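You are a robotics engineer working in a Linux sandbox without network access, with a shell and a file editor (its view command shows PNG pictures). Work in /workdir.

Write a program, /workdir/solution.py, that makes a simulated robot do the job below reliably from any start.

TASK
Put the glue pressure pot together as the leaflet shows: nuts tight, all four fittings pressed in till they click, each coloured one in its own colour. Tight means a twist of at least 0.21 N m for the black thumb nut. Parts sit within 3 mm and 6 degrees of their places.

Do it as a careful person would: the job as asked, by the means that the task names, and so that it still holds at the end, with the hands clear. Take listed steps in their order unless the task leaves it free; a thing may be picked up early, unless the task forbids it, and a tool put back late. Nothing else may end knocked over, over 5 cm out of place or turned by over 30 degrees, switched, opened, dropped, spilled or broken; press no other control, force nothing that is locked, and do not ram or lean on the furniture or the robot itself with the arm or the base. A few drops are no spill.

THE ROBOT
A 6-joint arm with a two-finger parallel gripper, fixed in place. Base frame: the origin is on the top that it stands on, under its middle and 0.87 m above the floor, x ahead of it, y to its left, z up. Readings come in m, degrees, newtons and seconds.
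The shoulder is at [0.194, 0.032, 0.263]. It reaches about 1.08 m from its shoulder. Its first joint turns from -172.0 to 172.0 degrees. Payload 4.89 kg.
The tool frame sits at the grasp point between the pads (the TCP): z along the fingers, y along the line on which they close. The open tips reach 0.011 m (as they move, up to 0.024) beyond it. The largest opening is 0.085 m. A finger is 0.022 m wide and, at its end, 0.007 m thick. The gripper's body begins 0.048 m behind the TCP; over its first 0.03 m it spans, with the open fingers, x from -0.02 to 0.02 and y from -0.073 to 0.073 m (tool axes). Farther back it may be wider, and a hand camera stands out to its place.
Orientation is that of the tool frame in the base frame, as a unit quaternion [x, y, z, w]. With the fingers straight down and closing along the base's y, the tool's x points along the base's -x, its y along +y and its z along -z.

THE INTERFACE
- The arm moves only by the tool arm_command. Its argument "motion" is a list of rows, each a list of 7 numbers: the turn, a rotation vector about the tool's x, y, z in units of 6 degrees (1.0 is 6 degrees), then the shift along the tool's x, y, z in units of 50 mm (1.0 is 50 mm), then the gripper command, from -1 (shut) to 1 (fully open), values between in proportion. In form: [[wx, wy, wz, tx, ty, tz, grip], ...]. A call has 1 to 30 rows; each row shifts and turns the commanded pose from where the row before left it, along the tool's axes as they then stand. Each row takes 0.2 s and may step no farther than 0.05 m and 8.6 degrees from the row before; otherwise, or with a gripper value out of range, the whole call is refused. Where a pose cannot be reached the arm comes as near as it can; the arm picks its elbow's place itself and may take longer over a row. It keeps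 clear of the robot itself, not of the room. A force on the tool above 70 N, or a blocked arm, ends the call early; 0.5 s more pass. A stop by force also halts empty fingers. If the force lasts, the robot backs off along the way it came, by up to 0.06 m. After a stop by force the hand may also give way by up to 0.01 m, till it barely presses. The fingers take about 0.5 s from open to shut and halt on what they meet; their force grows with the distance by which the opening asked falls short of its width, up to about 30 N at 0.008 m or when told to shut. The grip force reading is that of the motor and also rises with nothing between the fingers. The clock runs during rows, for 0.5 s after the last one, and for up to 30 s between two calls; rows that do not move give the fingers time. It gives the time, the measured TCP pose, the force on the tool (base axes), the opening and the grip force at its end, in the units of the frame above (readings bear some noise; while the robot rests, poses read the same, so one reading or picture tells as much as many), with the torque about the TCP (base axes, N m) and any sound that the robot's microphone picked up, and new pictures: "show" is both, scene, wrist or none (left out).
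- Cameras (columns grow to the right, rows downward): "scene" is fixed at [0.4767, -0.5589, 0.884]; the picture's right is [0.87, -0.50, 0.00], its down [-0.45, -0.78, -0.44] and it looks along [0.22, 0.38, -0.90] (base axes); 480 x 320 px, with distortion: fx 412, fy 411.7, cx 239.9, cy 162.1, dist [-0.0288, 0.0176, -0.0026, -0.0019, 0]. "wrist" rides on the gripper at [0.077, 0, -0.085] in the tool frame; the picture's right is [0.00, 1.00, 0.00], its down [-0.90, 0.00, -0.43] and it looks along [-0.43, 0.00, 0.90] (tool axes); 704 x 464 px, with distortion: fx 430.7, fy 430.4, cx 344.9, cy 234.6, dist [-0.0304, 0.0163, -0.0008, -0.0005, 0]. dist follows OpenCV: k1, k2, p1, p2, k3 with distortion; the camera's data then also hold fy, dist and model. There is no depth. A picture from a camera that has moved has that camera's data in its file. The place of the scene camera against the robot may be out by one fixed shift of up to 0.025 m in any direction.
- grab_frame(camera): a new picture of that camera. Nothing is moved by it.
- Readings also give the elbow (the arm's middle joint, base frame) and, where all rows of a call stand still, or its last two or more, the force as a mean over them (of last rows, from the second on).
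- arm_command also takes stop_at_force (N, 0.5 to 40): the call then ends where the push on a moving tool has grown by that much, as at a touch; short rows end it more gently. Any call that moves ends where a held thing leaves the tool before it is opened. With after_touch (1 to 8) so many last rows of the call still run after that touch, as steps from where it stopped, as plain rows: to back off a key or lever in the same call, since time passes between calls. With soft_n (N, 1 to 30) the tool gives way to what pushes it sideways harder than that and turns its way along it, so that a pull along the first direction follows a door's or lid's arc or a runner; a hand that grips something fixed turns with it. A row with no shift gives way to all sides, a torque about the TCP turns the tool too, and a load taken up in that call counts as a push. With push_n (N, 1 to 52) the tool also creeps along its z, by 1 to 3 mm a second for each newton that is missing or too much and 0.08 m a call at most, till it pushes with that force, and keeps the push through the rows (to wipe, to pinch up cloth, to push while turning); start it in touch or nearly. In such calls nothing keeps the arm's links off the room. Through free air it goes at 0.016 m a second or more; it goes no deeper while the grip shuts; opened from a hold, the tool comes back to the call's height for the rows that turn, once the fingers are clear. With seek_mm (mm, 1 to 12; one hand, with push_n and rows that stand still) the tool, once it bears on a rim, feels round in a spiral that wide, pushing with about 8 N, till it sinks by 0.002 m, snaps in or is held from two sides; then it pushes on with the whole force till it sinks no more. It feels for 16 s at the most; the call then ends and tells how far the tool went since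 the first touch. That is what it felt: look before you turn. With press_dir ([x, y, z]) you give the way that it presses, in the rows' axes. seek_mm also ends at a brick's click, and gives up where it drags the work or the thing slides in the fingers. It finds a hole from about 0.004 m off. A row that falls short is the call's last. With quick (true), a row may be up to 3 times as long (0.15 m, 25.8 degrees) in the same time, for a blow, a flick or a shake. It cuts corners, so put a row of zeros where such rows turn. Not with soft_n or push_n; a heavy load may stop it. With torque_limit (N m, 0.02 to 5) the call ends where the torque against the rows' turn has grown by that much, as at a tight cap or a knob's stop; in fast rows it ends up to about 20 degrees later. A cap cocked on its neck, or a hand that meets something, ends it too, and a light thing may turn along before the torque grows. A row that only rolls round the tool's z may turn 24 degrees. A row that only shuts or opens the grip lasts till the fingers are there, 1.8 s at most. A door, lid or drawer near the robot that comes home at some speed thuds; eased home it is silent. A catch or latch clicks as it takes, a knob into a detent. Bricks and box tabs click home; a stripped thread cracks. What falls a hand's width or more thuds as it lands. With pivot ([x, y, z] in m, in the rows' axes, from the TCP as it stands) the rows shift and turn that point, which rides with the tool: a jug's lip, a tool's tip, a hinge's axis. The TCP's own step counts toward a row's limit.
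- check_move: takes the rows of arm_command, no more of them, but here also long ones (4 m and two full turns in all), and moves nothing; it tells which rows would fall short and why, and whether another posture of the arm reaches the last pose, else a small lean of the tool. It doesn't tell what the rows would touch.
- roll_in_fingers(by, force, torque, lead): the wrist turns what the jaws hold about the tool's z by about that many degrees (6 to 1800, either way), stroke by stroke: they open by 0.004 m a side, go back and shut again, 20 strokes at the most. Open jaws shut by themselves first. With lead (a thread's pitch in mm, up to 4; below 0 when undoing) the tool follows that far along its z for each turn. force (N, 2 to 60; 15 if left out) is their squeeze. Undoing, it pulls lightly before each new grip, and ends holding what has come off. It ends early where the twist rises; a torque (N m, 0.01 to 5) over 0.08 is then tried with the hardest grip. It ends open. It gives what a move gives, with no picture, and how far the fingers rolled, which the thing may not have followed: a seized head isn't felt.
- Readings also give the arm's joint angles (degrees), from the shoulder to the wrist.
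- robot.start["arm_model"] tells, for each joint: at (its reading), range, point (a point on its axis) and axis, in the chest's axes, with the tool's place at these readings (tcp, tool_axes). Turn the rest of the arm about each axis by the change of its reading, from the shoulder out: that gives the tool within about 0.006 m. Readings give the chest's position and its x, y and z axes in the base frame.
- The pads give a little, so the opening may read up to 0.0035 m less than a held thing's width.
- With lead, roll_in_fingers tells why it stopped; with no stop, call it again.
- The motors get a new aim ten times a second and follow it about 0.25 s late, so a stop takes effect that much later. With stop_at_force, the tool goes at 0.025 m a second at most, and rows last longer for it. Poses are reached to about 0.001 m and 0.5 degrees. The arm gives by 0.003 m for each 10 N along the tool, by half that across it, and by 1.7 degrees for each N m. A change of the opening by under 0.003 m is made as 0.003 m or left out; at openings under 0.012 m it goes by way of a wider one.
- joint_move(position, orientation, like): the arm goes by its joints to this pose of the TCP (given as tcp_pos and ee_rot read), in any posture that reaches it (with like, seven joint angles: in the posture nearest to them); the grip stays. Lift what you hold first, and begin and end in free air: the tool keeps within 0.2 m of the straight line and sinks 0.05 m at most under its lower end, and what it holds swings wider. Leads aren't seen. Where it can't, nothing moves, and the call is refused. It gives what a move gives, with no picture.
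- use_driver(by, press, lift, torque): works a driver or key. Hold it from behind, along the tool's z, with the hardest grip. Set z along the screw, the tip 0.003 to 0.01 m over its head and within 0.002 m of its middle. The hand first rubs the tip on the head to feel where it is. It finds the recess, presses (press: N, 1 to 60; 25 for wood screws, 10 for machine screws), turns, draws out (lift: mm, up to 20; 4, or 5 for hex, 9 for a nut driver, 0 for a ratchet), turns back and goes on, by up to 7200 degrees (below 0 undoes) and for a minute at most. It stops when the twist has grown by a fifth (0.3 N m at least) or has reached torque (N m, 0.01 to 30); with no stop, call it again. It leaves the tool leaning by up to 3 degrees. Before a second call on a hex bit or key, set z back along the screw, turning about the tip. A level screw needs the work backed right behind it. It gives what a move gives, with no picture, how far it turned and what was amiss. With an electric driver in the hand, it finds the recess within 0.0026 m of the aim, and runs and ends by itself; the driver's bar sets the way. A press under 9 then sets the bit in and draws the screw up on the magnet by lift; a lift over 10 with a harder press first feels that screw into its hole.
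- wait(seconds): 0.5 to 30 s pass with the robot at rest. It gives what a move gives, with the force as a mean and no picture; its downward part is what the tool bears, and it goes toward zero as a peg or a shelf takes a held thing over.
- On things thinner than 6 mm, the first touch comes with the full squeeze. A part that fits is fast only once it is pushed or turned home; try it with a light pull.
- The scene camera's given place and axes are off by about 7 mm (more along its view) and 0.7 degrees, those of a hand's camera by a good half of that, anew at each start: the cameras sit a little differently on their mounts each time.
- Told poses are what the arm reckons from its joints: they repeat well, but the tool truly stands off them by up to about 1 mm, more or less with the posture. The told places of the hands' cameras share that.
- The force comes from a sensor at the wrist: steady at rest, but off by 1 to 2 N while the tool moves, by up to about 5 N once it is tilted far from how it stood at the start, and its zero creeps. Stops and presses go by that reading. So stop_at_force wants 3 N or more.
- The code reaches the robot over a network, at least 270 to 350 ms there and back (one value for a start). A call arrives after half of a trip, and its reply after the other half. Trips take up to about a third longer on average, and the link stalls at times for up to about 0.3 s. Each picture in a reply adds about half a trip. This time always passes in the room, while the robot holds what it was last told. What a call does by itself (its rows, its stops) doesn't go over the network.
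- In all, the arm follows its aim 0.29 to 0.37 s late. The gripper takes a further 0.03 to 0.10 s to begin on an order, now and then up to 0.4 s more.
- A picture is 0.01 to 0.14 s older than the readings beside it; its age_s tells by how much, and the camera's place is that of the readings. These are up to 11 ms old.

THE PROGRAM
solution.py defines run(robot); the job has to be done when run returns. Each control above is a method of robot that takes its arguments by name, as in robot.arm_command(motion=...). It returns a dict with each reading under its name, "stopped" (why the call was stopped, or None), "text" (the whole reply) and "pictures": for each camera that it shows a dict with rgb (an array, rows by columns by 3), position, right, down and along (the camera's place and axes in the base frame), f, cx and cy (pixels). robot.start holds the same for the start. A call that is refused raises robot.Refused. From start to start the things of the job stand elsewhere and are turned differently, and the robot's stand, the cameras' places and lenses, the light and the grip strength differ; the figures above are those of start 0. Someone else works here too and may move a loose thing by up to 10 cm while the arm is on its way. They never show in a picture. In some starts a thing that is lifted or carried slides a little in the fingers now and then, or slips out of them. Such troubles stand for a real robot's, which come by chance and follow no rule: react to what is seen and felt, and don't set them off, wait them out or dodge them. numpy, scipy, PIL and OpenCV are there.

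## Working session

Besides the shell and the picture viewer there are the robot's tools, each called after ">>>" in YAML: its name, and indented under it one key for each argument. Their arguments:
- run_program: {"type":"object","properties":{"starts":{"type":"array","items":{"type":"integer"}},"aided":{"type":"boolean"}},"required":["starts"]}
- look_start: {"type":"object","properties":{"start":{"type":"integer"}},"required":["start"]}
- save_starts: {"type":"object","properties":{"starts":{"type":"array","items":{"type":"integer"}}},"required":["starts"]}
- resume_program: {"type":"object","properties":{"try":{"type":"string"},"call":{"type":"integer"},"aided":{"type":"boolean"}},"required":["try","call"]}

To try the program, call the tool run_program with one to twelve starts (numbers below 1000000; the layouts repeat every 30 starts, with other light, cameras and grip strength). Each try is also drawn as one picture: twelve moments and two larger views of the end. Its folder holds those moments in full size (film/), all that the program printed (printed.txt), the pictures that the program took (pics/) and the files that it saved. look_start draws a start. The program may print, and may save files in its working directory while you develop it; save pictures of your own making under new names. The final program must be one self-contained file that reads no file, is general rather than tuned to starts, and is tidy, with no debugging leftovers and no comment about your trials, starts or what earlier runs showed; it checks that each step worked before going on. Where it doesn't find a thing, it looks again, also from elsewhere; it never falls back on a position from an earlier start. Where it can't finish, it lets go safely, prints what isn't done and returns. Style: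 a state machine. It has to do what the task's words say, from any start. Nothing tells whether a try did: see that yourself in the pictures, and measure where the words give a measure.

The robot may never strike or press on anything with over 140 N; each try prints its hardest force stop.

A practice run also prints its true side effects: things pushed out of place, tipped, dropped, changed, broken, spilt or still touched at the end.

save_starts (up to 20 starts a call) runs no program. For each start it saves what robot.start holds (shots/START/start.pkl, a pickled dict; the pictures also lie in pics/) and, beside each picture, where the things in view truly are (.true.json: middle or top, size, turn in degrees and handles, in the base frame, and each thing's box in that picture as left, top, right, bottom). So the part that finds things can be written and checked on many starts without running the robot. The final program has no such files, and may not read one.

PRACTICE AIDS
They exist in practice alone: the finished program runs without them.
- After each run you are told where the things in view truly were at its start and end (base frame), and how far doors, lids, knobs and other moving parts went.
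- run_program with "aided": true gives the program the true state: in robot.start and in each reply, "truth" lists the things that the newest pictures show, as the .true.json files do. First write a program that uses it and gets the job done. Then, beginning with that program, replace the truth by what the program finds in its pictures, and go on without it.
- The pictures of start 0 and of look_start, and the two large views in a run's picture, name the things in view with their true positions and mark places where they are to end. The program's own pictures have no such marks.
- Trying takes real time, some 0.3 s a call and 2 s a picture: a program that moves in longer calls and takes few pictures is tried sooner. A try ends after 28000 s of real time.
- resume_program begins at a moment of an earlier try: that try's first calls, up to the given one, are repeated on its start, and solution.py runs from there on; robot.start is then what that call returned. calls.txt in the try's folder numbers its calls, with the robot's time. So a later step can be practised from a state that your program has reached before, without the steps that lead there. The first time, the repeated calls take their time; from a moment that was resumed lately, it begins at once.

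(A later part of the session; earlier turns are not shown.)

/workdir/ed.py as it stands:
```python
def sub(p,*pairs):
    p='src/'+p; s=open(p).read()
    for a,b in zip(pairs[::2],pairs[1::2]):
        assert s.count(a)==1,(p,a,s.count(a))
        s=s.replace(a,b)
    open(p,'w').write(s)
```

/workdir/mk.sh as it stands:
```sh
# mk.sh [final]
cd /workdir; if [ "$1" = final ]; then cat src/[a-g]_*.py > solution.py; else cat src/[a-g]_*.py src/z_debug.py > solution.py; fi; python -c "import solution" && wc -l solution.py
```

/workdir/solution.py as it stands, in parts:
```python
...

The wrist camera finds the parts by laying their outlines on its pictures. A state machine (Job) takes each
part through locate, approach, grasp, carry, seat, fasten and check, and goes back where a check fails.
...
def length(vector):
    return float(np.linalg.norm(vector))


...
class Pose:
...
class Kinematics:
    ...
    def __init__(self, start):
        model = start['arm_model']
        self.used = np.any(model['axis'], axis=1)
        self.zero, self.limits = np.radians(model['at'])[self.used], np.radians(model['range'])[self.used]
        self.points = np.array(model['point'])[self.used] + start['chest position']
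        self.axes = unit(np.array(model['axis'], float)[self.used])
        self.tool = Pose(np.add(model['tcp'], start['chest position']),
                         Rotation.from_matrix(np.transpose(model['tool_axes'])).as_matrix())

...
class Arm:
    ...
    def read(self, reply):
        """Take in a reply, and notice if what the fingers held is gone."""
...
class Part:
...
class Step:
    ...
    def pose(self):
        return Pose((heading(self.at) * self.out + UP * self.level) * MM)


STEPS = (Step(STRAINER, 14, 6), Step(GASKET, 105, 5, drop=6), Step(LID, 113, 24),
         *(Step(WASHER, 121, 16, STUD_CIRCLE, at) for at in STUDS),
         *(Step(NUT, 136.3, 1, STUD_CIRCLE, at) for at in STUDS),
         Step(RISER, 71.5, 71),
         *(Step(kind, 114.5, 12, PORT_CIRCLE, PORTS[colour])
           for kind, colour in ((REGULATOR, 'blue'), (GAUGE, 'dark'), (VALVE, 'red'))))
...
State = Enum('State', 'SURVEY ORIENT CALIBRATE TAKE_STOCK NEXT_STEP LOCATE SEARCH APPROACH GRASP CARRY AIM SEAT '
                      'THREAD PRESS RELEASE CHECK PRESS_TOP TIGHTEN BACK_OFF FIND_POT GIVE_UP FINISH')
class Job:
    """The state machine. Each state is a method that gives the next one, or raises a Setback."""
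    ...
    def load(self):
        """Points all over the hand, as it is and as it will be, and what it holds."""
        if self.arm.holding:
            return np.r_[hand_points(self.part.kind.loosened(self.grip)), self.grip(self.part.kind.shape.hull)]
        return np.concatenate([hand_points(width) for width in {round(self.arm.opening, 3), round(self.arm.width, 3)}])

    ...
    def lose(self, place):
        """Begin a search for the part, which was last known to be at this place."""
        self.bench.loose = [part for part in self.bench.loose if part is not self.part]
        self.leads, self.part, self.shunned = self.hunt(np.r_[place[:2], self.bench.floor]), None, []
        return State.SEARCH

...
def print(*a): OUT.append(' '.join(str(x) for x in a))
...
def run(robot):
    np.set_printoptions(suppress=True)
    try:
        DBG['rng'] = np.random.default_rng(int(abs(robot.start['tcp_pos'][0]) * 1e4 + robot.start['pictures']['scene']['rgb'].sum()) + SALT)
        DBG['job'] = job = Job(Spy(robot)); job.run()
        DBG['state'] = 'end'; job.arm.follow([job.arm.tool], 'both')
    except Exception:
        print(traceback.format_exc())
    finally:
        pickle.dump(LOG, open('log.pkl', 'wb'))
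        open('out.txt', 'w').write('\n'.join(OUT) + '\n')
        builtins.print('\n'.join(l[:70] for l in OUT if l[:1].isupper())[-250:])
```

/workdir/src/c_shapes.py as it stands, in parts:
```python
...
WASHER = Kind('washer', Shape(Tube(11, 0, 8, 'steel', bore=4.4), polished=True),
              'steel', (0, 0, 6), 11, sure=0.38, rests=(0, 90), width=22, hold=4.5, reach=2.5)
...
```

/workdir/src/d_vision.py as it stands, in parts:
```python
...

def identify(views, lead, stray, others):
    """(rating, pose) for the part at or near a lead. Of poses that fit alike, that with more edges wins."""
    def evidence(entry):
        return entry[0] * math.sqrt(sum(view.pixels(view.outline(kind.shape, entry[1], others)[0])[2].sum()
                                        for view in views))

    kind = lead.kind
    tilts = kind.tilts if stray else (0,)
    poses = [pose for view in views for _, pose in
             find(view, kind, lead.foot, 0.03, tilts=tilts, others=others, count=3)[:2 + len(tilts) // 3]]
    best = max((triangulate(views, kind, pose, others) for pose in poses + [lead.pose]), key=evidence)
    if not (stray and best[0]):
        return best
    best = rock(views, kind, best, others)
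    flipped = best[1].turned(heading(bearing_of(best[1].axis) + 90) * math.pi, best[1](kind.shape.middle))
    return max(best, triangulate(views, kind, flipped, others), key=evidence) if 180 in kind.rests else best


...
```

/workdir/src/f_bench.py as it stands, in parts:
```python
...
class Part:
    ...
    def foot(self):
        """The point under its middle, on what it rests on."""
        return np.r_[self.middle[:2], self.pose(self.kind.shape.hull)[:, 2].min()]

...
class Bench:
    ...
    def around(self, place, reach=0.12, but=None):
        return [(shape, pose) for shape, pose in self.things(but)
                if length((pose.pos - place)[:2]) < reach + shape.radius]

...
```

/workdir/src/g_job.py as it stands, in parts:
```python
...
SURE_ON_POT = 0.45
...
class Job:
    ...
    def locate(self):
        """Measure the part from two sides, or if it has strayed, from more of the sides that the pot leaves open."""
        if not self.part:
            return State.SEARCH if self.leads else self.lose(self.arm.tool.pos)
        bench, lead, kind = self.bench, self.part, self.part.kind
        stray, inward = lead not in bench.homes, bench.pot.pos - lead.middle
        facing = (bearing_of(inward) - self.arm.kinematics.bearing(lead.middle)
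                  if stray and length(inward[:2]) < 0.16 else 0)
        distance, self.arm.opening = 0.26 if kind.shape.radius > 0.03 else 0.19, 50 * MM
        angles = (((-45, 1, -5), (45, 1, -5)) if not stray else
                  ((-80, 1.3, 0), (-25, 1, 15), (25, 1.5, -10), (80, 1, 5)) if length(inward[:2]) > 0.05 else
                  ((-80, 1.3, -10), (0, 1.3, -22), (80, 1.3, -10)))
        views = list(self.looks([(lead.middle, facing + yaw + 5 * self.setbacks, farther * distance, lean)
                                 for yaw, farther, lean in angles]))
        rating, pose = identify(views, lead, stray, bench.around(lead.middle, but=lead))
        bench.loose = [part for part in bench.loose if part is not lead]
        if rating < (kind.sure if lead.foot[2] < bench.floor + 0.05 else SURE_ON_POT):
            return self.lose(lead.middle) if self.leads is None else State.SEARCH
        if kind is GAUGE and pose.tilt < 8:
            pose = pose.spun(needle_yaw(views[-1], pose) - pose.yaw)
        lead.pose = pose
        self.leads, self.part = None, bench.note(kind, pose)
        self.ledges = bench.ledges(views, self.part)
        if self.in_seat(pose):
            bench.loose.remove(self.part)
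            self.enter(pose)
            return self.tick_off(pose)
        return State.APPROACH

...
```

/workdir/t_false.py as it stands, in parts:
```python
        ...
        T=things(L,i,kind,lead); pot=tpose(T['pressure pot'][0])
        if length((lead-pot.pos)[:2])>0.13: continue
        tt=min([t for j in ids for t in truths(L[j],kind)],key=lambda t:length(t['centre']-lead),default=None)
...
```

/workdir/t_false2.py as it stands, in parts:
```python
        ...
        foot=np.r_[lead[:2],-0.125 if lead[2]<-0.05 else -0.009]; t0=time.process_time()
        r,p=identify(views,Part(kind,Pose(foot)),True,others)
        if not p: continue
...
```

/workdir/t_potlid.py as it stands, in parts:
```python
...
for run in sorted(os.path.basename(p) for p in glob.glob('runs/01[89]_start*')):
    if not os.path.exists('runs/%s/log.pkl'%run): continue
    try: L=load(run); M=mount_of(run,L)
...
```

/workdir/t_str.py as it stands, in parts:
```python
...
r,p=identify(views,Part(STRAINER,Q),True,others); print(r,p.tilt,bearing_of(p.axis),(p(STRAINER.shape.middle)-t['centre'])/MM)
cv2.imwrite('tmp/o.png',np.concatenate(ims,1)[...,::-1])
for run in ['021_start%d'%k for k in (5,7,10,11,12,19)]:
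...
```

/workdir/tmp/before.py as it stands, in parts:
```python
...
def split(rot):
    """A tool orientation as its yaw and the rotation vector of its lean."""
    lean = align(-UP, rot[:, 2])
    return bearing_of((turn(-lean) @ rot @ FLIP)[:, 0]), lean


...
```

View /workdir/runs/029_start58/film.png

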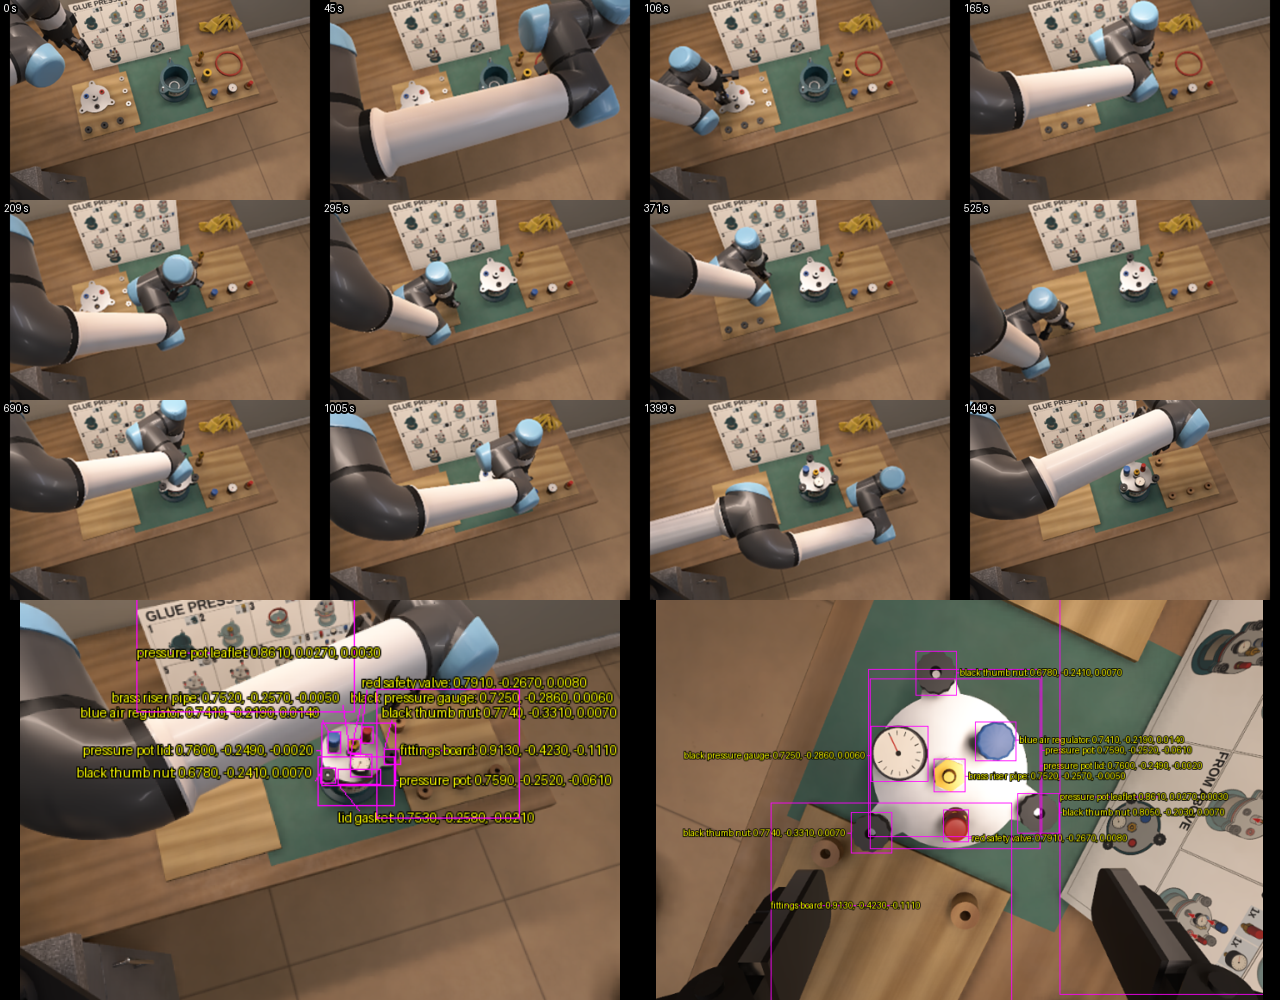

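```bash
cd /workdir && export OMP_NUM_THREADS=1 OPENBLAS_NUM_THREADS=1 && cat mk.sh; sed -n '84,93p' runs/028_start58/calls.txt | cut -c1-160; cat > mkres.py <<'E'
# mkres.py RUN SRC N : replay a dev log up to entry N with the given sources, and write a resume hook
import sys,glob,pickle,base64,numpy as np,cv2,data
run,src,N=sys.argv[1],sys.argv[2],int(sys.argv[3])
exec(compile(''.join(open(f).read() for f in sorted(glob.glob(src+'/[a-g]_*.py'))),'job','exec'),globals())
L=pickle.load(open('runs/%s/log.pkl'%run,'rb'))
def rep(i):
    r=dict(L[i]['reply']); r['pictures']={k:data.pic(L[i],k) for k in r['pictures']}; return r
class Stop(BaseException): pass
class Fake:
    class Refused(Exception): pass
    start=rep(0); i=0
    def __getattr__(s,name):
        def f(**kw):
            Fake.i+=1
            if Fake.i>N: raise Stop
            assert L[Fake.i]['call']==name
            return rep(Fake.i)
        return f
job=Job(Fake())
try: job.run()
except Stop: pass
P=lambda p:(p.pos.tolist(),p.rot.tolist()); Q=lambda ps:[(p.kind.name,P(p.pose)) for p in ps]; b=job.bench
S=dict(model=Fake.start['arm_model'],chest=list(Fake.start['chest position']),mount=P(job.arm.mount),floor=float(b.floor),pot=P(b.pot),fitted=Q(b.fitted),loose=Q(b.loose),homes=Q(b.homes),
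       leaflet=b.leaflet.round(3).tolist(),left=len(job.steps),tightened=job.tightened)
print({k:v for k,v in S.items() if k in('left','floor')},[x[0] for x in S['fitted']],[x[0] for x in S['loose']])
open('tmp/resume.py','w').write('''
S = pickle.loads(__import__('base64').b64decode(%r))
_init = Job.__init__
def init(s, robot):
    robot.start = dict(robot.start, **{'arm_model': S['model'], 'chest position': S['chest']}); robot.start['stopped'] = None
    _init(s, robot); K = {k.kind.name: k.kind for k in STEPS}; P = lambda p: Pose(p[0], np.array(p[1])); Q = lambda ps: [Part(K[n], P(p)) for n, p in ps]; b = s.bench
    s.arm.mount, b.floor, b.pot, b.fitted, b.homes, b.leaflet = P(S['mount']), S['floor'], P(S['pot']), Q(S['fitted']), Q(S['homes']), np.array(S['leaflet'])
    b.loose = [next((h for h in b.homes if length(h.pose.pos - p.pose.pos) < 1e-6), p) for p in Q(S['loose'])]
    s.steps, s.tightened, s.fallback = list(STEPS)[-S['left']:], S['tightened'], State.LOCATE
Job.__init__ = init
Job.survey = lambda s: s.lose(np.array(%r))
_ns = Job.next_step
Job.next_step = lambda s: State.FINISH
'''%(base64.b64encode(pickle.dumps(S,2)).decode(),eval(sys.argv[4])))
E
python mkres.py 028_start58 bak/src_028 89 "[0.65,-0.05,0]" && sh mk.sh && cat tmp/resume.py >> solution.py && sed -i "s/ + robot.start\['pictures'\]\['scene'\]\['rgb'\].sum())/)/" solution.py && python -c "import solution"
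```

```text
# mk.sh [final]
cd /workdir; if [ "$1" = final ]; then cat src/[a-g]_*.py > solution.py; else cat src/[a-g]_*.py src/z_debug.py > solution.py; fi; python -c "import solution" && wc -l solution.py
84 418.0 s arm_command
85 420.3 s arm_command
86 422.8 s arm_command
87 424.6 s arm_command
88 426.0 s arm_command
89 431.0 s arm_command
90 435.3 s arm_command
91 442.5 s arm_command
92 447.0 s arm_command
93 451.2 s arm_commandTraceback (most recent call last):
  File "/workdir/mkres.py", line 5, in <module>
    L=pickle.load(open('runs/%s/log.pkl'%run,'rb'))
                  ~~~~^^^^^^^^^^^^^^^^^^^^^^^^^^^^
FileNotFoundError: [Errno 2] No such file or directory: 'runs/<function run at 0x7fb5c47693a0>/log.pkl'
```

```bash
cd /workdir && export OMP_NUM_THREADS=1 OPENBLAS_NUM_THREADS=1 && sed -i "s/^run,src,N=/RUN,src,N=/; s/'runs\/%s\/log.pkl'%run/'runs\/%s\/log.pkl'%RUN/" mkres.py && python mkres.py 028_start58 bak/src_028 89 "[0.65,-0.05,0]" && sh mk.sh && cat tmp/resume.py >> solution.py && sed -i "s/ + robot.start\['pictures'\]\['scene'\]\['rgb'\].sum())/)/" solution.py && python -c "import solution" && tail -c 900 solution.py
```

```text
APPROACH: the washer is not where it was
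CARRY: the part slipped out of the fingers
{'floor': -0.1216771935944729, 'left': 9} ['strainer', 'gasket', 'lid', 'washer'] ['washer', 'thumb nut', 'thumb nut', 'thumb nut', 'riser pipe', 'blue regulator', 'black gauge', 'red valve']
1886 solution.py
AgxJul42VlWAQAAABsZWZ0chkDAABLCVgJAAAAdGlnaHRlbmVkchoDAACJdS4='))
_init = Job.__init__
def init(s, robot):
    robot.start = dict(robot.start, **{'arm_model': S['model'], 'chest position': S['chest']}); robot.start['stopped'] = None
    _init(s, robot); K = {k.kind.name: k.kind for k in STEPS}; P = lambda p: Pose(p[0], np.array(p[1])); Q = lambda ps: [Part(K[n], P(p)) for n, p in ps]; b = s.bench
    s.arm.mount, b.floor, b.pot, b.fitted, b.homes, b.leaflet = P(S['mount']), S['floor'], P(S['pot']), Q(S['fitted']), Q(S['homes']), np.array(S['leaflet'])
    b.loose = [next((h for h in b.homes if length(h.pose.pos - p.pose.pos) < 1e-6), p) for p in Q(S['loose'])]
    s.steps, s.tightened, s.fallback = list(STEPS)[-S['left']:], S['tightened'], State.LOCATE
Job.__init__ = init
Job.survey = lambda s: s.lose(np.array([0.65, -0.05, 0]))
_ns = Job.next_step
Job.next_step = lambda s: State.FINISH
```

>>> resume_program:
  try: "028_start58"
  call: 89
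  aided: true

```text
start 58: the program ran to its end; ended at 796 s after 79 calls; force stops 0; side effects: none; picture: runs/030_start58/film.png
truly, at the start (base frame, m): pressure pot middle [0.758, -0.249, -0.061], turned -44.0 degrees; glue strainer middle [0.849, -0.359, -0.084], turned -45.0 degrees; lid gasket middle [0.976, -0.423, -0.118], turned -45.0 degrees; pressure pot lid middle [0.543, 0.028, -0.107], turned -44.0 degrees; thick washer middle [0.585, -0.12, -0.118], turned -44.0 degrees; thick washer middle [0.628, -0.076, -0.118], turned -44.0 degrees; thick washer middle [0.671, -0.032, -0.118], turned -44.0 degrees; black thumb nut middle [0.405, -0.036, -0.113], turned -44.0 degrees; black thumb nut middle [0.453, -0.083, -0.113], turned -44.0 degrees; black thumb nut middle [0.502, -0.131, -0.113], turned -44.0 degrees; blue air regulator middle [0.792, -0.423, -0.089], turned -45.0 degrees; black pressure gauge middle [0.852, -0.483, -0.097], turned -45.0 degrees; red safety valve middle [0.912, -0.543, -0.095], turned -45.0 degrees; brass riser pipe middle [0.91, -0.299, -0.068], turned -45.0 degrees; lid board middle [0.535, -0.031, -0.126], turned -44.0 degrees; pressure pot leaflet middle [0.861, 0.027, 0.003], turned -45.0 degrees
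truly, at the end (base frame, m): pressure pot middle [0.758, -0.249, -0.061], turned -44.0 degrees; glue strainer middle [0.752, -0.256, -0.078], turned -44.0 degrees; lid gasket middle [0.752, -0.256, -0.021], turned 4.0 degrees; pressure pot lid middle [0.761, -0.247, -0.002], turned -44.0 degrees; thick washer middle [0.805, -0.201, -0.005], turned -28.0 degrees; thick washer middle [0.678, -0.239, -0.005], turned -118.0 degrees; thick washer middle [0.672, -0.031, -0.118], turned -44.0 degrees; black thumb nut middle [0.406, -0.037, -0.113], turned -44.0 degrees; black thumb nut middle [0.454, -0.084, -0.113], turned -44.0 degrees; black thumb nut middle [0.503, -0.131, -0.113], turned -44.0 degrees; blue air regulator middle [0.792, -0.423, -0.089], turned -45.0 degrees; black pressure gauge middle [0.852, -0.483, -0.097], turned -45.0 degrees; red safety valve middle [0.912, -0.543, -0.095], turned -45.0 degrees; brass riser pipe middle [0.91, -0.299, -0.068], turned -45.0 degrees; pressure pot leaflet middle [0.861, 0.027, 0.003], turned -45.0 degrees; fittings board middle [0.913, -0.423, -0.111], turned -45.0 degrees
here it was
RELEASE: the washer has been put down, to be taken anew
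RELEASE: the washer has been put down, to be taken anew
RELEASE: the washer has been put down, to be taken anew
Not done: fit the washer, fit the thumb nut, fit the thumb nut, fit th
```

```bash
cd /workdir && export OMP_NUM_THREADS=1 OPENBLAS_NUM_THREADS=1; cut -c1-190 runs/030_start58/out.txt
```

```text
search    washer   #2 t442 c4.9  [ 0.791 -0.363 -0.116] err [ -14.2 -162.  -111.2] tilt 90/0 yaw 103
locate    washer   #7 t470 c7.1 r0.16 [ 0.791 -0.363 -0.116] err [ -14.2 -162.  -111.2] tilt 90/0 yaw 103
search    washer   #7 t470 c0.0  [ 0.758 -0.233 -0.001] err [-46.6 -32.2   4.4] tilt 0/0 yaw 28
locate    washer   #10 t491 c4.9 r0.54 [ 0.767 -0.198 -0.   ] err [-37.7   2.9   4.9] tilt 83/0 yaw 112
approach  washer   #11 t503 c1.5 s0.07 
APPROACH: the washer is not where it was
find_pot  washer   #13 t510 c0.4 s0.81 s0.81 err [1.5 2.6 0.1] tilt 0/0 yaw 0 leaflet 543
locate    washer   #17 t531 c8.5 r0.17 
search    washer   #18 t543 c2.3  [ 0.654 -0.105 -0.115] err [3.3 2.1 5.4] tilt 92/90 yaw -99
locate    washer   #22 t564 c10.1 r0.50 [ 0.651 -0.106 -0.12 ] err [ 0.1  1.  -0. ] tilt 90/90 yaw -89
approach  washer   #23 t583 c2.2 s0.55 [ 0.651 -0.106 -0.12 ] err [ 0.   1.2 -0. ] tilt 90/90 yaw -89 stage 2 yaw -79 lean 0
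grasp     washer   #26 t589 c0.0  w 20.4 grip 36
aim       washer   #28 t597 c0.8 h0.87 h0.89 held err [-0.3  1.2 -0.2] tilt 90/90 yaw -89 | pot err [1.5 2.6 0.1] tilt 0/0 yaw 0 | yaw -178 lean 1
seat      washer   #29 t600 c0.0  at [ 0.2 -0.1 -1.3] F [0.3, 0.9, 1.1]
RELEASE: the washer has been put down, to be taken anew
find_pot  washer   #32 t611 c0.4 s0.81 s0.81 err [1.5 2.7 0.3] tilt 0/0 yaw 0 leaflet 543
locate    washer   #36 t631 c4.7 r0.60 [ 0.534  0.02  -0.112] err [ 0.3  0.5 -0.1] tilt 91/90 yaw -89
approach  washer   #37 t642 c1.7 s0.62 [ 0.534  0.02  -0.112] err [ 0.3  0.5 -0. ] tilt 91/90 yaw -89 stage 2 yaw 2 lean 0
grasp     washer   #40 t648 c0.0  w 20.4 grip 36
aim       washer   #42 t654 c0.9 h0.73 h0.67 held err [-0.5 -0.2  0.3] tilt 90/90 yaw -90 | pot err [1.5 2.7 0.3] tilt 0/0 yaw 0 | yaw 2 lean 0
seat      washer   #43 t656 c0.0  at [ 0.2 -0.9 -1.4] F [0.7, 1.6, 0.7]
RELEASE: the washer has been put down, to be taken anew
find_pot  washer   #46 t666 c0.4 s0.82 s0.82 err [1.5 2.5 0.5] tilt 0/0 yaw 0 leaflet 543
locate    washer   #50 t686 c4.8 r0.60 [ 0.534  0.019 -0.112] err [-0.2  0.3  0.1] tilt 88/90 yaw -90
approach  washer   #51 t698 c2.1 s0.69 [ 0.534  0.019 -0.112] err [ 0.  -0.2 -0. ] tilt 88/90 yaw -90 stage 1 yaw 2 lean 28
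grasp     washer   #54 t704 c0.0  w 20.4 grip 36
aim       washer   #56 t712 c0.9 h0.78 h0.82 held err [0.3 0.6 0.6] tilt 0/1 yaw -69 | pot err [1.5 2.5 0.5] tilt 0/0 yaw 0 | yaw -28 lean 62
seat      washer   #57 t715 c0.0  at [ 0.1 -0.2  5.7] F [0.6, -0.1, -0.3]
RELEASE: the washer has been put down, to be taken anew
find_pot  washer   #60 t724 c0.4 s0.82 s0.82 err [1.5 2.6 0.7] tilt 0/0 yaw 0 leaflet 543
locate    washer   #64 t744 c5.6 r0.78 [ 0.534  0.02  -0.118] err [-0.2  1.   0.2] tilt 0/0 yaw -69
approach  washer   #65 t757 c2.1 s0.74 [ 0.534  0.02  -0.118] err [-0.4  0.8  0.5] tilt 0/0 yaw -69 stage 0 yaw 9 lean 0
grasp     washer   #68 t763 c0.0  w 21.1 grip 36
aim       washer   #70 t770 c0.9 h0.61 s0.24 s0.77 h0.60 s0.77 s0.77 held err [-0.1  0.7  0. ] tilt 0/0 yaw -67 | pot err [ 1.   1.6 -0.5] tilt 0/0 yaw 0 | yaw 39 lean 1
       the tool went since the first touch: [-0.0015, -0.0015, 0.0] stopped in row 3: it sank and bears again, or is held from two sides;  [0.5, 0.7, 0.6]
seat      washer   #73 t782 c0.0  at [-0.8 -1.9 -0.4] F [0.4, 0.2, 0.8]
check     washer   #76 t791 c0.3 s0.79 s0.79 s0.31 miss [-0.6 -0.4  0. ] err [0.1 2.9 0.6] tilt 0/0 yaw -61
Not done: fit the washer, fit the thumb nut, fit the thumb nut, fit the thumb nut, fit the riser pipe, fit the blue regulator, fit the black gauge, fit the red valve, tighten the nuts.
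finish    washer   #78 t794 c0.0  
```

```bash
cd /workdir && export OMP_NUM_THREADS=1 OPENBLAS_NUM_THREADS=1 && python - <<'E'
from ed import sub
sub('d_vision.py',
'''def identify(views, lead, stray, others):
    """(rating, pose) for the part at or near a lead. Of poses that fit alike, that with more edges wins."""''',
'''def identify(views, lead, stray, tilts, others):
    """(rating, pose) for the part at or near a lead. Of poses that fit alike, that with more edges wins."""''',
'''    kind = lead.kind
    tilts = kind.tilts if stray else (0,)
''','''    kind = lead.kind
''')
sub('g_job.py',
'''        rating, pose = identify(views, lead, stray, bench.around(lead.middle, but=lead))
''','''        on_pot = lead.foot[2] > bench.floor + 0.05
        tilts = (0,) if not stray or on_pot and kind is WASHER else kind.tilts
        rating, pose = identify(views, lead, stray, tilts, bench.around(lead.middle, but=lead))
''',
'''        if rating < (kind.sure if lead.foot[2] < bench.floor + 0.05 else SURE_ON_POT):''','''        if rating < (SURE_ON_POT if on_pot else kind.sure):''')
E
sed -i 's/identify(views,Part(kind,Pose(foot)),True,others)/identify(views,Part(kind,Pose(foot)),True,(0,) if foot[2]>-0.05 and kind is WASHER else kind.tilts,others)/' t_false.py t_rock.py
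sed -e 's/        if length((lead-pot.pos)\[:2\])>0.13: continue/        if lead[2]<-0.05: continue/' t_false.py > t_false2.py
echo "MOUNT $(grep -o 'MOUNT.*' runs/028_start58/out.txt | cut -d' ' -f2-)" >> runs/030_start58/out.txt
(python t_false2.py washer 030_start58 028_start58 022_start9 > tmp/f1.txt 2>&1 &) ; python t_false2.py washer 021_start5 021_start10 020_start4 > tmp/f2.txt 2>&1; sleep 10; cat tmp/f1.txt tmp/f2.txt
```

```text
30_start58 10 washer r0.25 ov0.00 t10 rad 53 z 121 e46 old 0.54
28_start58 99 washer r0.00 ov0.92 t0 rad 54 z 112 e48 old 0.00
28_start58 105 washer r0.09 ov0.00 t0 rad 102 z 134 e165 old 0.00
28_start58 193 washer r0.00 ov0.74 t0 rad 74 z 111 e129 old 0.15
28_start58 203 washer r0.00 ov0.23 t0 rad 52 z 120 e128 old 0.25
28_start58 222 washer r0.00 ov0.85 t0 rad 55 z 112 e85 old 0.00
28_start58 234 washer r0.20 ov0.13 t15 rad 61 z 71 e144 old 0.18
28_start58 238 washer r0.00 ov0.01 t0 rad 51 z 121 e124 old 0.00
22_start9 105 washer r0.00 ov0.83 t0 rad 53 z 111 e148 old 0.23
22_start9 110 washer r0.10 ov0.00 t13 rad 49 z 135 e145 old 0.12
21_start5 121 washer r0.75 ov0.07 t0 rad 56 z 120 e0 old 0.36
21_start5 125 washer r0.00 ov0.84 t0 rad 77 z 112 e131 old 0.36
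21_start5 181 washer r0.13 ov0.00 t15 rad 80 z 122 e49 old 0.14
21_start5 188 washer r0.00 ov0.93 t0 rad 54 z 112 e99 old 0.39
21_start5 207 washer r0.18 ov0.00 t14 rad 70 z 72 e54 old 0.42
21_start5 247 washer r0.22 ov0.00 t22 rad 97 z 138 e49 old 0.14
21_start10 340 washer r0.00 ov0.60 t0 rad 54 z 110 e91 old 0.32
21_start10 355 washer r0.15 ov0.00 t26 rad 111 z 126 e77 old 0.14
21_start10 393 washer r0.14 ov0.00 t0 rad 83 z 127 e63 old 0.13
21_start10 402 washer r0.00 ov0.71 t0 rad 55 z 111 e128 old 0.39
21_start10 434 washer r0.36 ov0.04 t18 rad 63 z 62 e80 old 0.13
21_start10 439 washer r0.16 ov0.00 t14 rad 113 z 118 e143 old 0.14
21_start10 458 washer r0.14 ov0.00 t0 rad 82 z 123 e66 old 0.14
20_start4 111 washer r0.00 ov0.19 t0 rad 52 z 119 e125 old 0.36 0.36 0.07
20_start4 127 washer r0.00 ov0.78 t0 rad 77 z 115 e133 old 0.29 0.13
```

```bash
cd /workdir && export OMP_NUM_THREADS=1 OPENBLAS_NUM_THREADS=1 && awk 'length>120' src/[a-g]_*.py; sh mk.sh final && cp -r src bak/src_031 && cp solution.py bak/solution_031.py && (python -m pyflakes solution.py 2>/dev/null; grep -nE "truth|open\(|pickle|DBG|print\(" solution.py); md5sum solution.py
```

```text
1781 solution.py
1270:                print(f'{state.name}: {trouble}')
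1414:        print('Not done: ' + ', '.join(missing) + '.' if missing else 'The pressure pot is put together.')
1611:                    print(f'The {kind.name} sits badly in the fingers.')
78a8da9b8af085b0e0fd7af044e1be0d  solution.py
```

>>> run_program:
  starts: [60,61,62,63,64,65]

```text
start 60: the program ran to its end; ended at 1453 s after 248 calls; force stops 0; side effects: none; picture: runs/031_start60/film.png
truly, at the start (base frame, m): pressure pot middle [0.73, -0.227, -0.061], turned -21.0 degrees; glue strainer middle [0.854, -0.348, -0.084], turned -45.0 degrees; lid gasket middle [0.982, -0.411, -0.118], turned -45.0 degrees; pressure pot lid middle [0.544, 0.029, -0.107], turned -45.0 degrees; thick washer middle [0.584, -0.12, -0.118], turned -45.0 degrees; thick washer middle [0.628, -0.076, -0.118], turned -45.0 degrees; thick washer middle [0.672, -0.032, -0.118], turned -45.0 degrees; black thumb nut middle [0.405, -0.033, -0.113], turned -45.0 degrees; black thumb nut middle [0.453, -0.081, -0.113], turned -45.0 degrees; black thumb nut middle [0.501, -0.129, -0.113], turned -45.0 degrees; blue air regulator middle [0.798, -0.411, -0.089], turned -45.0 degrees; black pressure gauge middle [0.858, -0.471, -0.097], turned -45.0 degrees; red safety valve middle [0.918, -0.532, -0.095], turned -45.0 degrees; brass riser pipe middle [0.914, -0.288, -0.068], turned -45.0 degrees; lid board middle [0.536, -0.03, -0.126], turned -45.0 degrees
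truly, at the end (base frame, m): pressure pot middle [0.729, -0.226, -0.061], turned -22.0 degrees; lid gasket middle [0.726, -0.235, -0.021], turned 25.0 degrees; pressure pot lid middle [0.73, -0.223, -0.002], turned -22.0 degrees; black thumb nut middle [0.772, -0.294, 0.007], turned -30.0 degrees; black thumb nut middle [0.65, -0.246, 0.007], turned -33.0 degrees; black thumb nut middle [0.754, -0.164, 0.007], turned 34.0 degrees; blue air regulator middle [0.701, -0.203, 0.014], turned -51.0 degrees; black pressure gauge middle [0.711, -0.272, 0.006], turned -19.0 degrees; red safety valve middle [0.765, -0.229, 0.008], turned -22.0 degrees; brass riser pipe middle [0.726, -0.235, -0.005], turned -22.0 degrees; pressure pot leaflet middle [0.93, 0.02, 0.003], turned -50.0 degrees; fittings board middle [0.918, -0.411, -0.111], turned -45.0 degrees; lid board middle [0.536, -0.03, -0.126], turned -45.0 degrees
APPROACH: the thumb nut is not where it was
The pressure pot is put together.

start 61: the program ran to its end; ended at 1534 s after 266 calls; force stops 0; side effects: none; picture: runs/031_start61/film.png
truly, at the start (base frame, m): pressure pot middle [0.73, -0.196, -0.061], turned -30.0 degrees; glue strainer middle [0.854, -0.348, -0.084], turned -45.0 degrees; lid gasket middle [0.982, -0.411, -0.118], turned -45.0 degrees; pressure pot lid middle [0.55, 0.028, -0.107], turned -43.0 degrees; thick washer middle [0.595, -0.119, -0.118], turned -43.0 degrees; thick washer middle [0.637, -0.073, -0.118], turned -43.0 degrees; thick washer middle [0.679, -0.028, -0.118], turned -43.0 degrees; black thumb nut middle [0.413, -0.038, -0.113], turned -43.0 degrees; black thumb nut middle [0.463, -0.085, -0.113], turned -43.0 degrees; black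 thumb nut middle [0.512, -0.131, -0.113], turned -43.0 degrees; blue air regulator middle [0.798, -0.411, -0.089], turned -45.0 degrees; black pressure gauge middle [0.858, -0.471, -0.097], turned -45.0 degrees; red safety valve middle [0.918, -0.532, -0.095], turned -45.0 degrees; brass riser pipe middle [0.914, -0.288, -0.068], turned -45.0 degrees
truly, at the end (base frame, m): pressure pot middle [0.729, -0.195, -0.061], turned -30.0 degrees; pressure pot lid middle [0.73, -0.193, -0.002], turned -30.0 degrees; black thumb nut middle [0.762, -0.269, 0.007], turned -3.0 degrees; black thumb nut middle [0.648, -0.203, 0.007], turned -3.0 degrees; black thumb nut middle [0.762, -0.138, 0.007], turned 15.0 degrees; blue air regulator middle [0.704, -0.169, 0.014], turned -29.0 degrees; black pressure gauge middle [0.704, -0.238, 0.006], turned -26.0 degrees; red safety valve middle [0.764, -0.203, 0.008], turned -29.0 degrees; brass riser pipe middle [0.724, -0.203, -0.005], turned -30.0 degrees; pressure pot leaflet middle [0.959, 0.006, 0.003], turned -46.0 degrees; fittings board middle [0.918, -0.411, -0.111], turned -45.0 degrees; lid board middle [0.543, -0.03, -0.126], turned -43.0 degrees
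CARRY: the part slipped out of the fingers
RELEASE: the thumb nut has been put down, to be taken anew
The pressure pot is put together.

start 62: the program ran to its end; ended at 1520 s after 257 calls; force stops 0; side effects: none; picture: runs/031_start62/film.png
truly, at the start (base frame, m): pressure pot middle [0.77, -0.239, -0.061], turned -48.0 degrees; glue strainer middle [0.854, -0.348, -0.084], turned -45.0 degrees; lid gasket middle [0.981, -0.412, -0.118], turned -45.0 degrees; pressure pot lid middle [0.54, 0.025, -0.107], turned -42.0 degrees; thick washer middle [0.586, -0.121, -0.118], turned -42.0 degrees; thick washer middle [0.628, -0.075, -0.118], turned -42.0 degrees; thick washer middle [0.67, -0.029, -0.118], turned -42.0 degrees; black thumb nut middle [0.403, -0.043, -0.113], turned -42.0 degrees; black thumb nut middle [0.454, -0.089, -0.113], turned -42.0 degrees; black thumb nut middle [0.504, -0.134, -0.113], turned -42.0 degrees; blue air regulator middle [0.798, -0.412, -0.089], turned -45.0 degrees; black pressure gauge middle [0.858, -0.472, -0.097], turned -45.0 degrees; red safety valve middle [0.918, -0.532, -0.095], turned -45.0 degrees; brass riser pipe middle [0.914, -0.288, -0.068], turned -45.0 degrees; lid board middle [0.534, -0.033, -0.126], turned -42.0 degrees
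truly, at the end (base frame, m): pressure pot middle [0.769, -0.239, -0.061], turned -49.0 degrees; lid gasket middle [0.761, -0.245, -0.021], turned 0.0 degrees; pressure pot lid middle [0.771, -0.237, -0.002], turned -49.0 degrees; black thumb nut middle [0.777, -0.32, 0.007], turned -19.0 degrees; black thumb nut middle [0.69, -0.221, 0.007], turned -37.0 degrees; black thumb nut middle [0.819, -0.195, 0.007], turned 1.0 degrees; blue air regulator middle [0.754, -0.205, 0.014], turned -52.0 degrees; black pressure gauge middle [0.732, -0.271, 0.006], turned -44.0 degrees; red safety valve middle [0.8, -0.258, 0.008], turned -48.0 degrees; brass riser pipe middle [0.762, -0.245, -0.005], turned -49.0 degrees; fittings board middle [0.918, -0.412, -0.111], turned -45.0 degrees; pressure pot leaflet middle [0.943, 0.01, 0.003], turned -48.0 degrees
CARRY: the part slipped out of the fingers
The pressure pot is put together.

start 63: the program ran to its end; ended at 1394 s after 241 calls; force stops 0; side effects: none; picture: runs/031_start63/film.png
truly, at the start (base frame, m): pressure pot middle [0.701, -0.216, -0.061], turned -37.0 degrees; glue strainer middle [0.854, -0.348, -0.084], turned -45.0 degrees; lid gasket middle [0.982, -0.411, -0.118], turned -45.0 degrees; pressure pot lid middle [0.544, 0.029, -0.107], turned -45.0 degrees; thick washer middle [0.584, -0.12, -0.118], turned -45.0 degrees; thick washer middle [0.628, -0.076, -0.118], turned -45.0 degrees; thick washer middle [0.672, -0.032, -0.118], turned -45.0 degrees; black thumb nut middle [0.405, -0.033, -0.113], turned -45.0 degrees; black thumb nut middle [0.453, -0.081, -0.113], turned -45.0 degrees; black thumb nut middle [0.501, -0.129, -0.113], turned -45.0 degrees; blue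 air regulator middle [0.798, -0.411, -0.089], turned -45.0 degrees; black pressure gauge middle [0.858, -0.471, -0.097], turned -45.0 degrees; red safety valve middle [0.918, -0.532, -0.095], turned -45.0 degrees; brass riser pipe middle [0.914, -0.288, -0.068], turned -45.0 degrees; lid board middle [0.536, -0.03, -0.126], turned -45.0 degrees
truly, at the end (base frame, m): pressure pot middle [0.7, -0.215, -0.061], turned -37.0 degrees; lid gasket middle [0.695, -0.222, -0.021], turned 12.0 degrees; pressure pot lid middle [0.702, -0.212, -0.002], turned -38.0 degrees; black thumb nut middle [0.723, -0.292, 0.007], turned -8.0 degrees; black thumb nut middle [0.619, -0.212, 0.007], turned -8.0 degrees; black thumb nut middle [0.741, -0.162, 0.007], turned -17.0 degrees; blue air regulator middle [0.68, -0.184, 0.014], turned -67.0 degrees; black pressure gauge middle [0.67, -0.253, 0.006], turned -36.0 degrees; red safety valve middle [0.734, -0.227, 0.008], turned -38.0 degrees; brass riser pipe middle [0.695, -0.221, -0.005], turned -37.0 degrees; pressure pot leaflet middle [0.937, 0.009, 0.003], turned -42.0 degrees; fittings board middle [0.918, -0.411, -0.111], turned -45.0 degrees; lid board middle [0.536, -0.03, -0.126], turned -45.0 degrees
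The pressure pot is put together.

start 64: the program ran to its end; ended at 1346 s after 235 calls; force stops 0; side effects: none; picture: runs/031_start64/film.png
truly, at the start (base frame, m): pressure pot middle [0.712, -0.202, -0.061], turned -34.0 degrees; glue strainer middle [0.854, -0.35, -0.084], turned -40.0 degrees; lid gasket middle [0.986, -0.402, -0.118], turned -40.0 degrees; pressure pot lid middle [0.544, 0.028, -0.107], turned -45.0 degrees; thick washer middle [0.584, -0.12, -0.118], turned -45.0 degrees; thick washer middle [0.628, -0.076, -0.118], turned -45.0 degrees; thick washer middle [0.672, -0.033, -0.118], turned -45.0 degrees; black thumb nut middle [0.405, -0.033, -0.113], turned -45.0 degrees; black thumb nut middle [0.453, -0.081, -0.113], turned -45.0 degrees; black thumb nut middle [0.501, -0.129, -0.113], turned -45.0 degrees; blue air regulator middle [0.803, -0.418, -0.089], turned -40.0 degrees; black pressure gauge middle [0.868, -0.473, -0.097], turned -40.0 degrees; red safety valve middle [0.933, -0.527, -0.095], turned -40.0 degrees; brass riser pipe middle [0.909, -0.285, -0.068], turned -40.0 degrees
truly, at the end (base frame, m): pressure pot middle [0.711, -0.202, -0.061], turned -34.0 degrees; lid gasket middle [0.707, -0.21, -0.021], turned 15.0 degrees; pressure pot lid middle [0.713, -0.199, -0.002], turned -34.0 degrees; thick washer middle [0.748, -0.146, -0.005], turned -48.0 degrees; thick washer middle [0.63, -0.205, -0.005], turned -26.0 degrees; thick washer middle [0.74, -0.277, -0.005], turned -48.0 degrees; black thumb nut middle [0.74, -0.278, 0.007], turned -5.0 degrees; black thumb nut middle [0.63, -0.204, 0.007], turned -2.0 degrees; black thumb nut middle [0.748, -0.146, 0.007], turned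 -9.0 degrees; blue air regulator middle [0.689, -0.174, 0.014], turned -33.0 degrees; black pressure gauge middle [0.685, -0.243, 0.006], turned -36.0 degrees; red safety valve middle [0.747, -0.212, 0.008], turned -34.0 degrees; brass riser pipe middle [0.707, -0.21, -0.005], turned -34.0 degrees; pressure pot leaflet middle [0.89, 0.035, 0.003], turned -54.0 degrees; fittings board middle [0.923, -0.408, -0.111], turned -40.0 degrees; lid board middle [0.536, -0.03, -0.126], turned -45.0 degrees
The pressure pot is put together.

start 65: the program ran to its end; ended at 1433 s after 247 calls; force stops 0; side effects: none; picture: runs/031_start65/film.png
truly, at the start (base frame, m): pressure pot middle [0.732, -0.19, -0.061], turned -28.0 degrees; glue strainer middle [0.854, -0.348, -0.084], turned -45.0 degrees; lid gasket middle [0.982, -0.411, -0.118], turned -45.0 degrees; pressure pot lid middle [0.548, 0.026, -0.107], turned -45.0 degrees; thick washer middle [0.587, -0.123, -0.118], turned -45.0 degrees; thick washer middle [0.631, -0.079, -0.118], turned -45.0 degrees; thick washer middle [0.675, -0.036, -0.118], turned -45.0 degrees; black thumb nut middle [0.408, -0.034, -0.113], turned -45.0 degrees; black thumb nut middle [0.456, -0.083, -0.113], turned -45.0 degrees; black thumb nut middle [0.504, -0.131, -0.113], turned -45.0 degrees; blue air regulator middle [0.798, -0.411, -0.089], turned -45.0 degrees; black pressure gauge middle [0.858, -0.471, -0.097], turned -45.0 degrees; red safety valve middle [0.918, -0.532, -0.095], turned -45.0 degrees; brass riser pipe middle [0.914, -0.288, -0.068], turned -45.0 degrees; lid board middle [0.539, -0.032, -0.126], turned -45.0 degrees
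truly, at the end (base frame, m): pressure pot middle [0.731, -0.19, -0.061], turned -28.0 degrees; lid gasket middle [0.728, -0.199, -0.021], turned 22.0 degrees; pressure pot lid middle [0.733, -0.187, -0.002], turned -28.0 degrees; thick washer middle [0.651, -0.2, -0.005], turned -27.0 degrees; thick washer middle [0.763, -0.131, -0.005], turned -43.0 degrees; thick washer middle [0.767, -0.262, -0.005], turned -42.0 degrees; black thumb nut middle [0.767, -0.262, 0.007], turned -5.0 degrees; black thumb nut middle [0.651, -0.201, 0.007], turned -10.0 degrees; black thumb nut middle [0.763, -0.131, 0.007], turned -18.0 degrees; blue air regulator middle [0.706, -0.164, 0.014], turned -56.0 degrees; black pressure gauge middle [0.708, -0.233, 0.006], turned -30.0 degrees; red safety valve middle [0.767, -0.196, 0.008], turned -29.0 degrees; brass riser pipe middle [0.727, -0.198, -0.005], turned -28.0 degrees; pressure pot leaflet middle [0.962, -0.006, 0.003], turned -61.0 degrees; fittings board middle [0.918, -0.411, -0.111], turned -45.0 degrees; lid board middle [0.539, -0.032, -0.126], turned -45.0 degrees
APPROACH: the washer is not where it was
The pressure pot is put together.
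```

```bash
cd /workdir && cat > ends.py <<'E'
import sys,glob,cv2,numpy as np
fs=sorted(glob.glob('runs/%s_*/film.png'%sys.argv[1])); ims=[]
for f in fs:
    im=cv2.imread(f); h,w=im.shape[:2]; c=im[600:,w//2:].copy(); cv2.putText(c,f.split('/')[1],(20,25),0,0.8,(0,255,255),2); ims.append(c)
while len(ims)%3: ims.append(ims[0]*0)
cv2.imwrite('tmp/o.png',np.vstack([np.hstack(ims[i:i+3]) for i in range(0,len(ims),3)]))
E
python ends.py 031; for d in runs/031_*; do echo $d; cat $d/printed.txt; done
```

```text
runs/031_start60
APPROACH: the thumb nut is not where it was
The pressure pot is put together.
runs/031_start61
CARRY: the part slipped out of the fingers
RELEASE: the thumb nut has been put down, to be taken anew
The pressure pot is put together.
runs/031_start62
CARRY: the part slipped out of the fingers
The pressure pot is put together.
runs/031_start63
The pressure pot is put together.
runs/031_start64
The pressure pot is put together.
runs/031_start65
APPROACH: the washer is not where it was
The pressure pot is put together.
```

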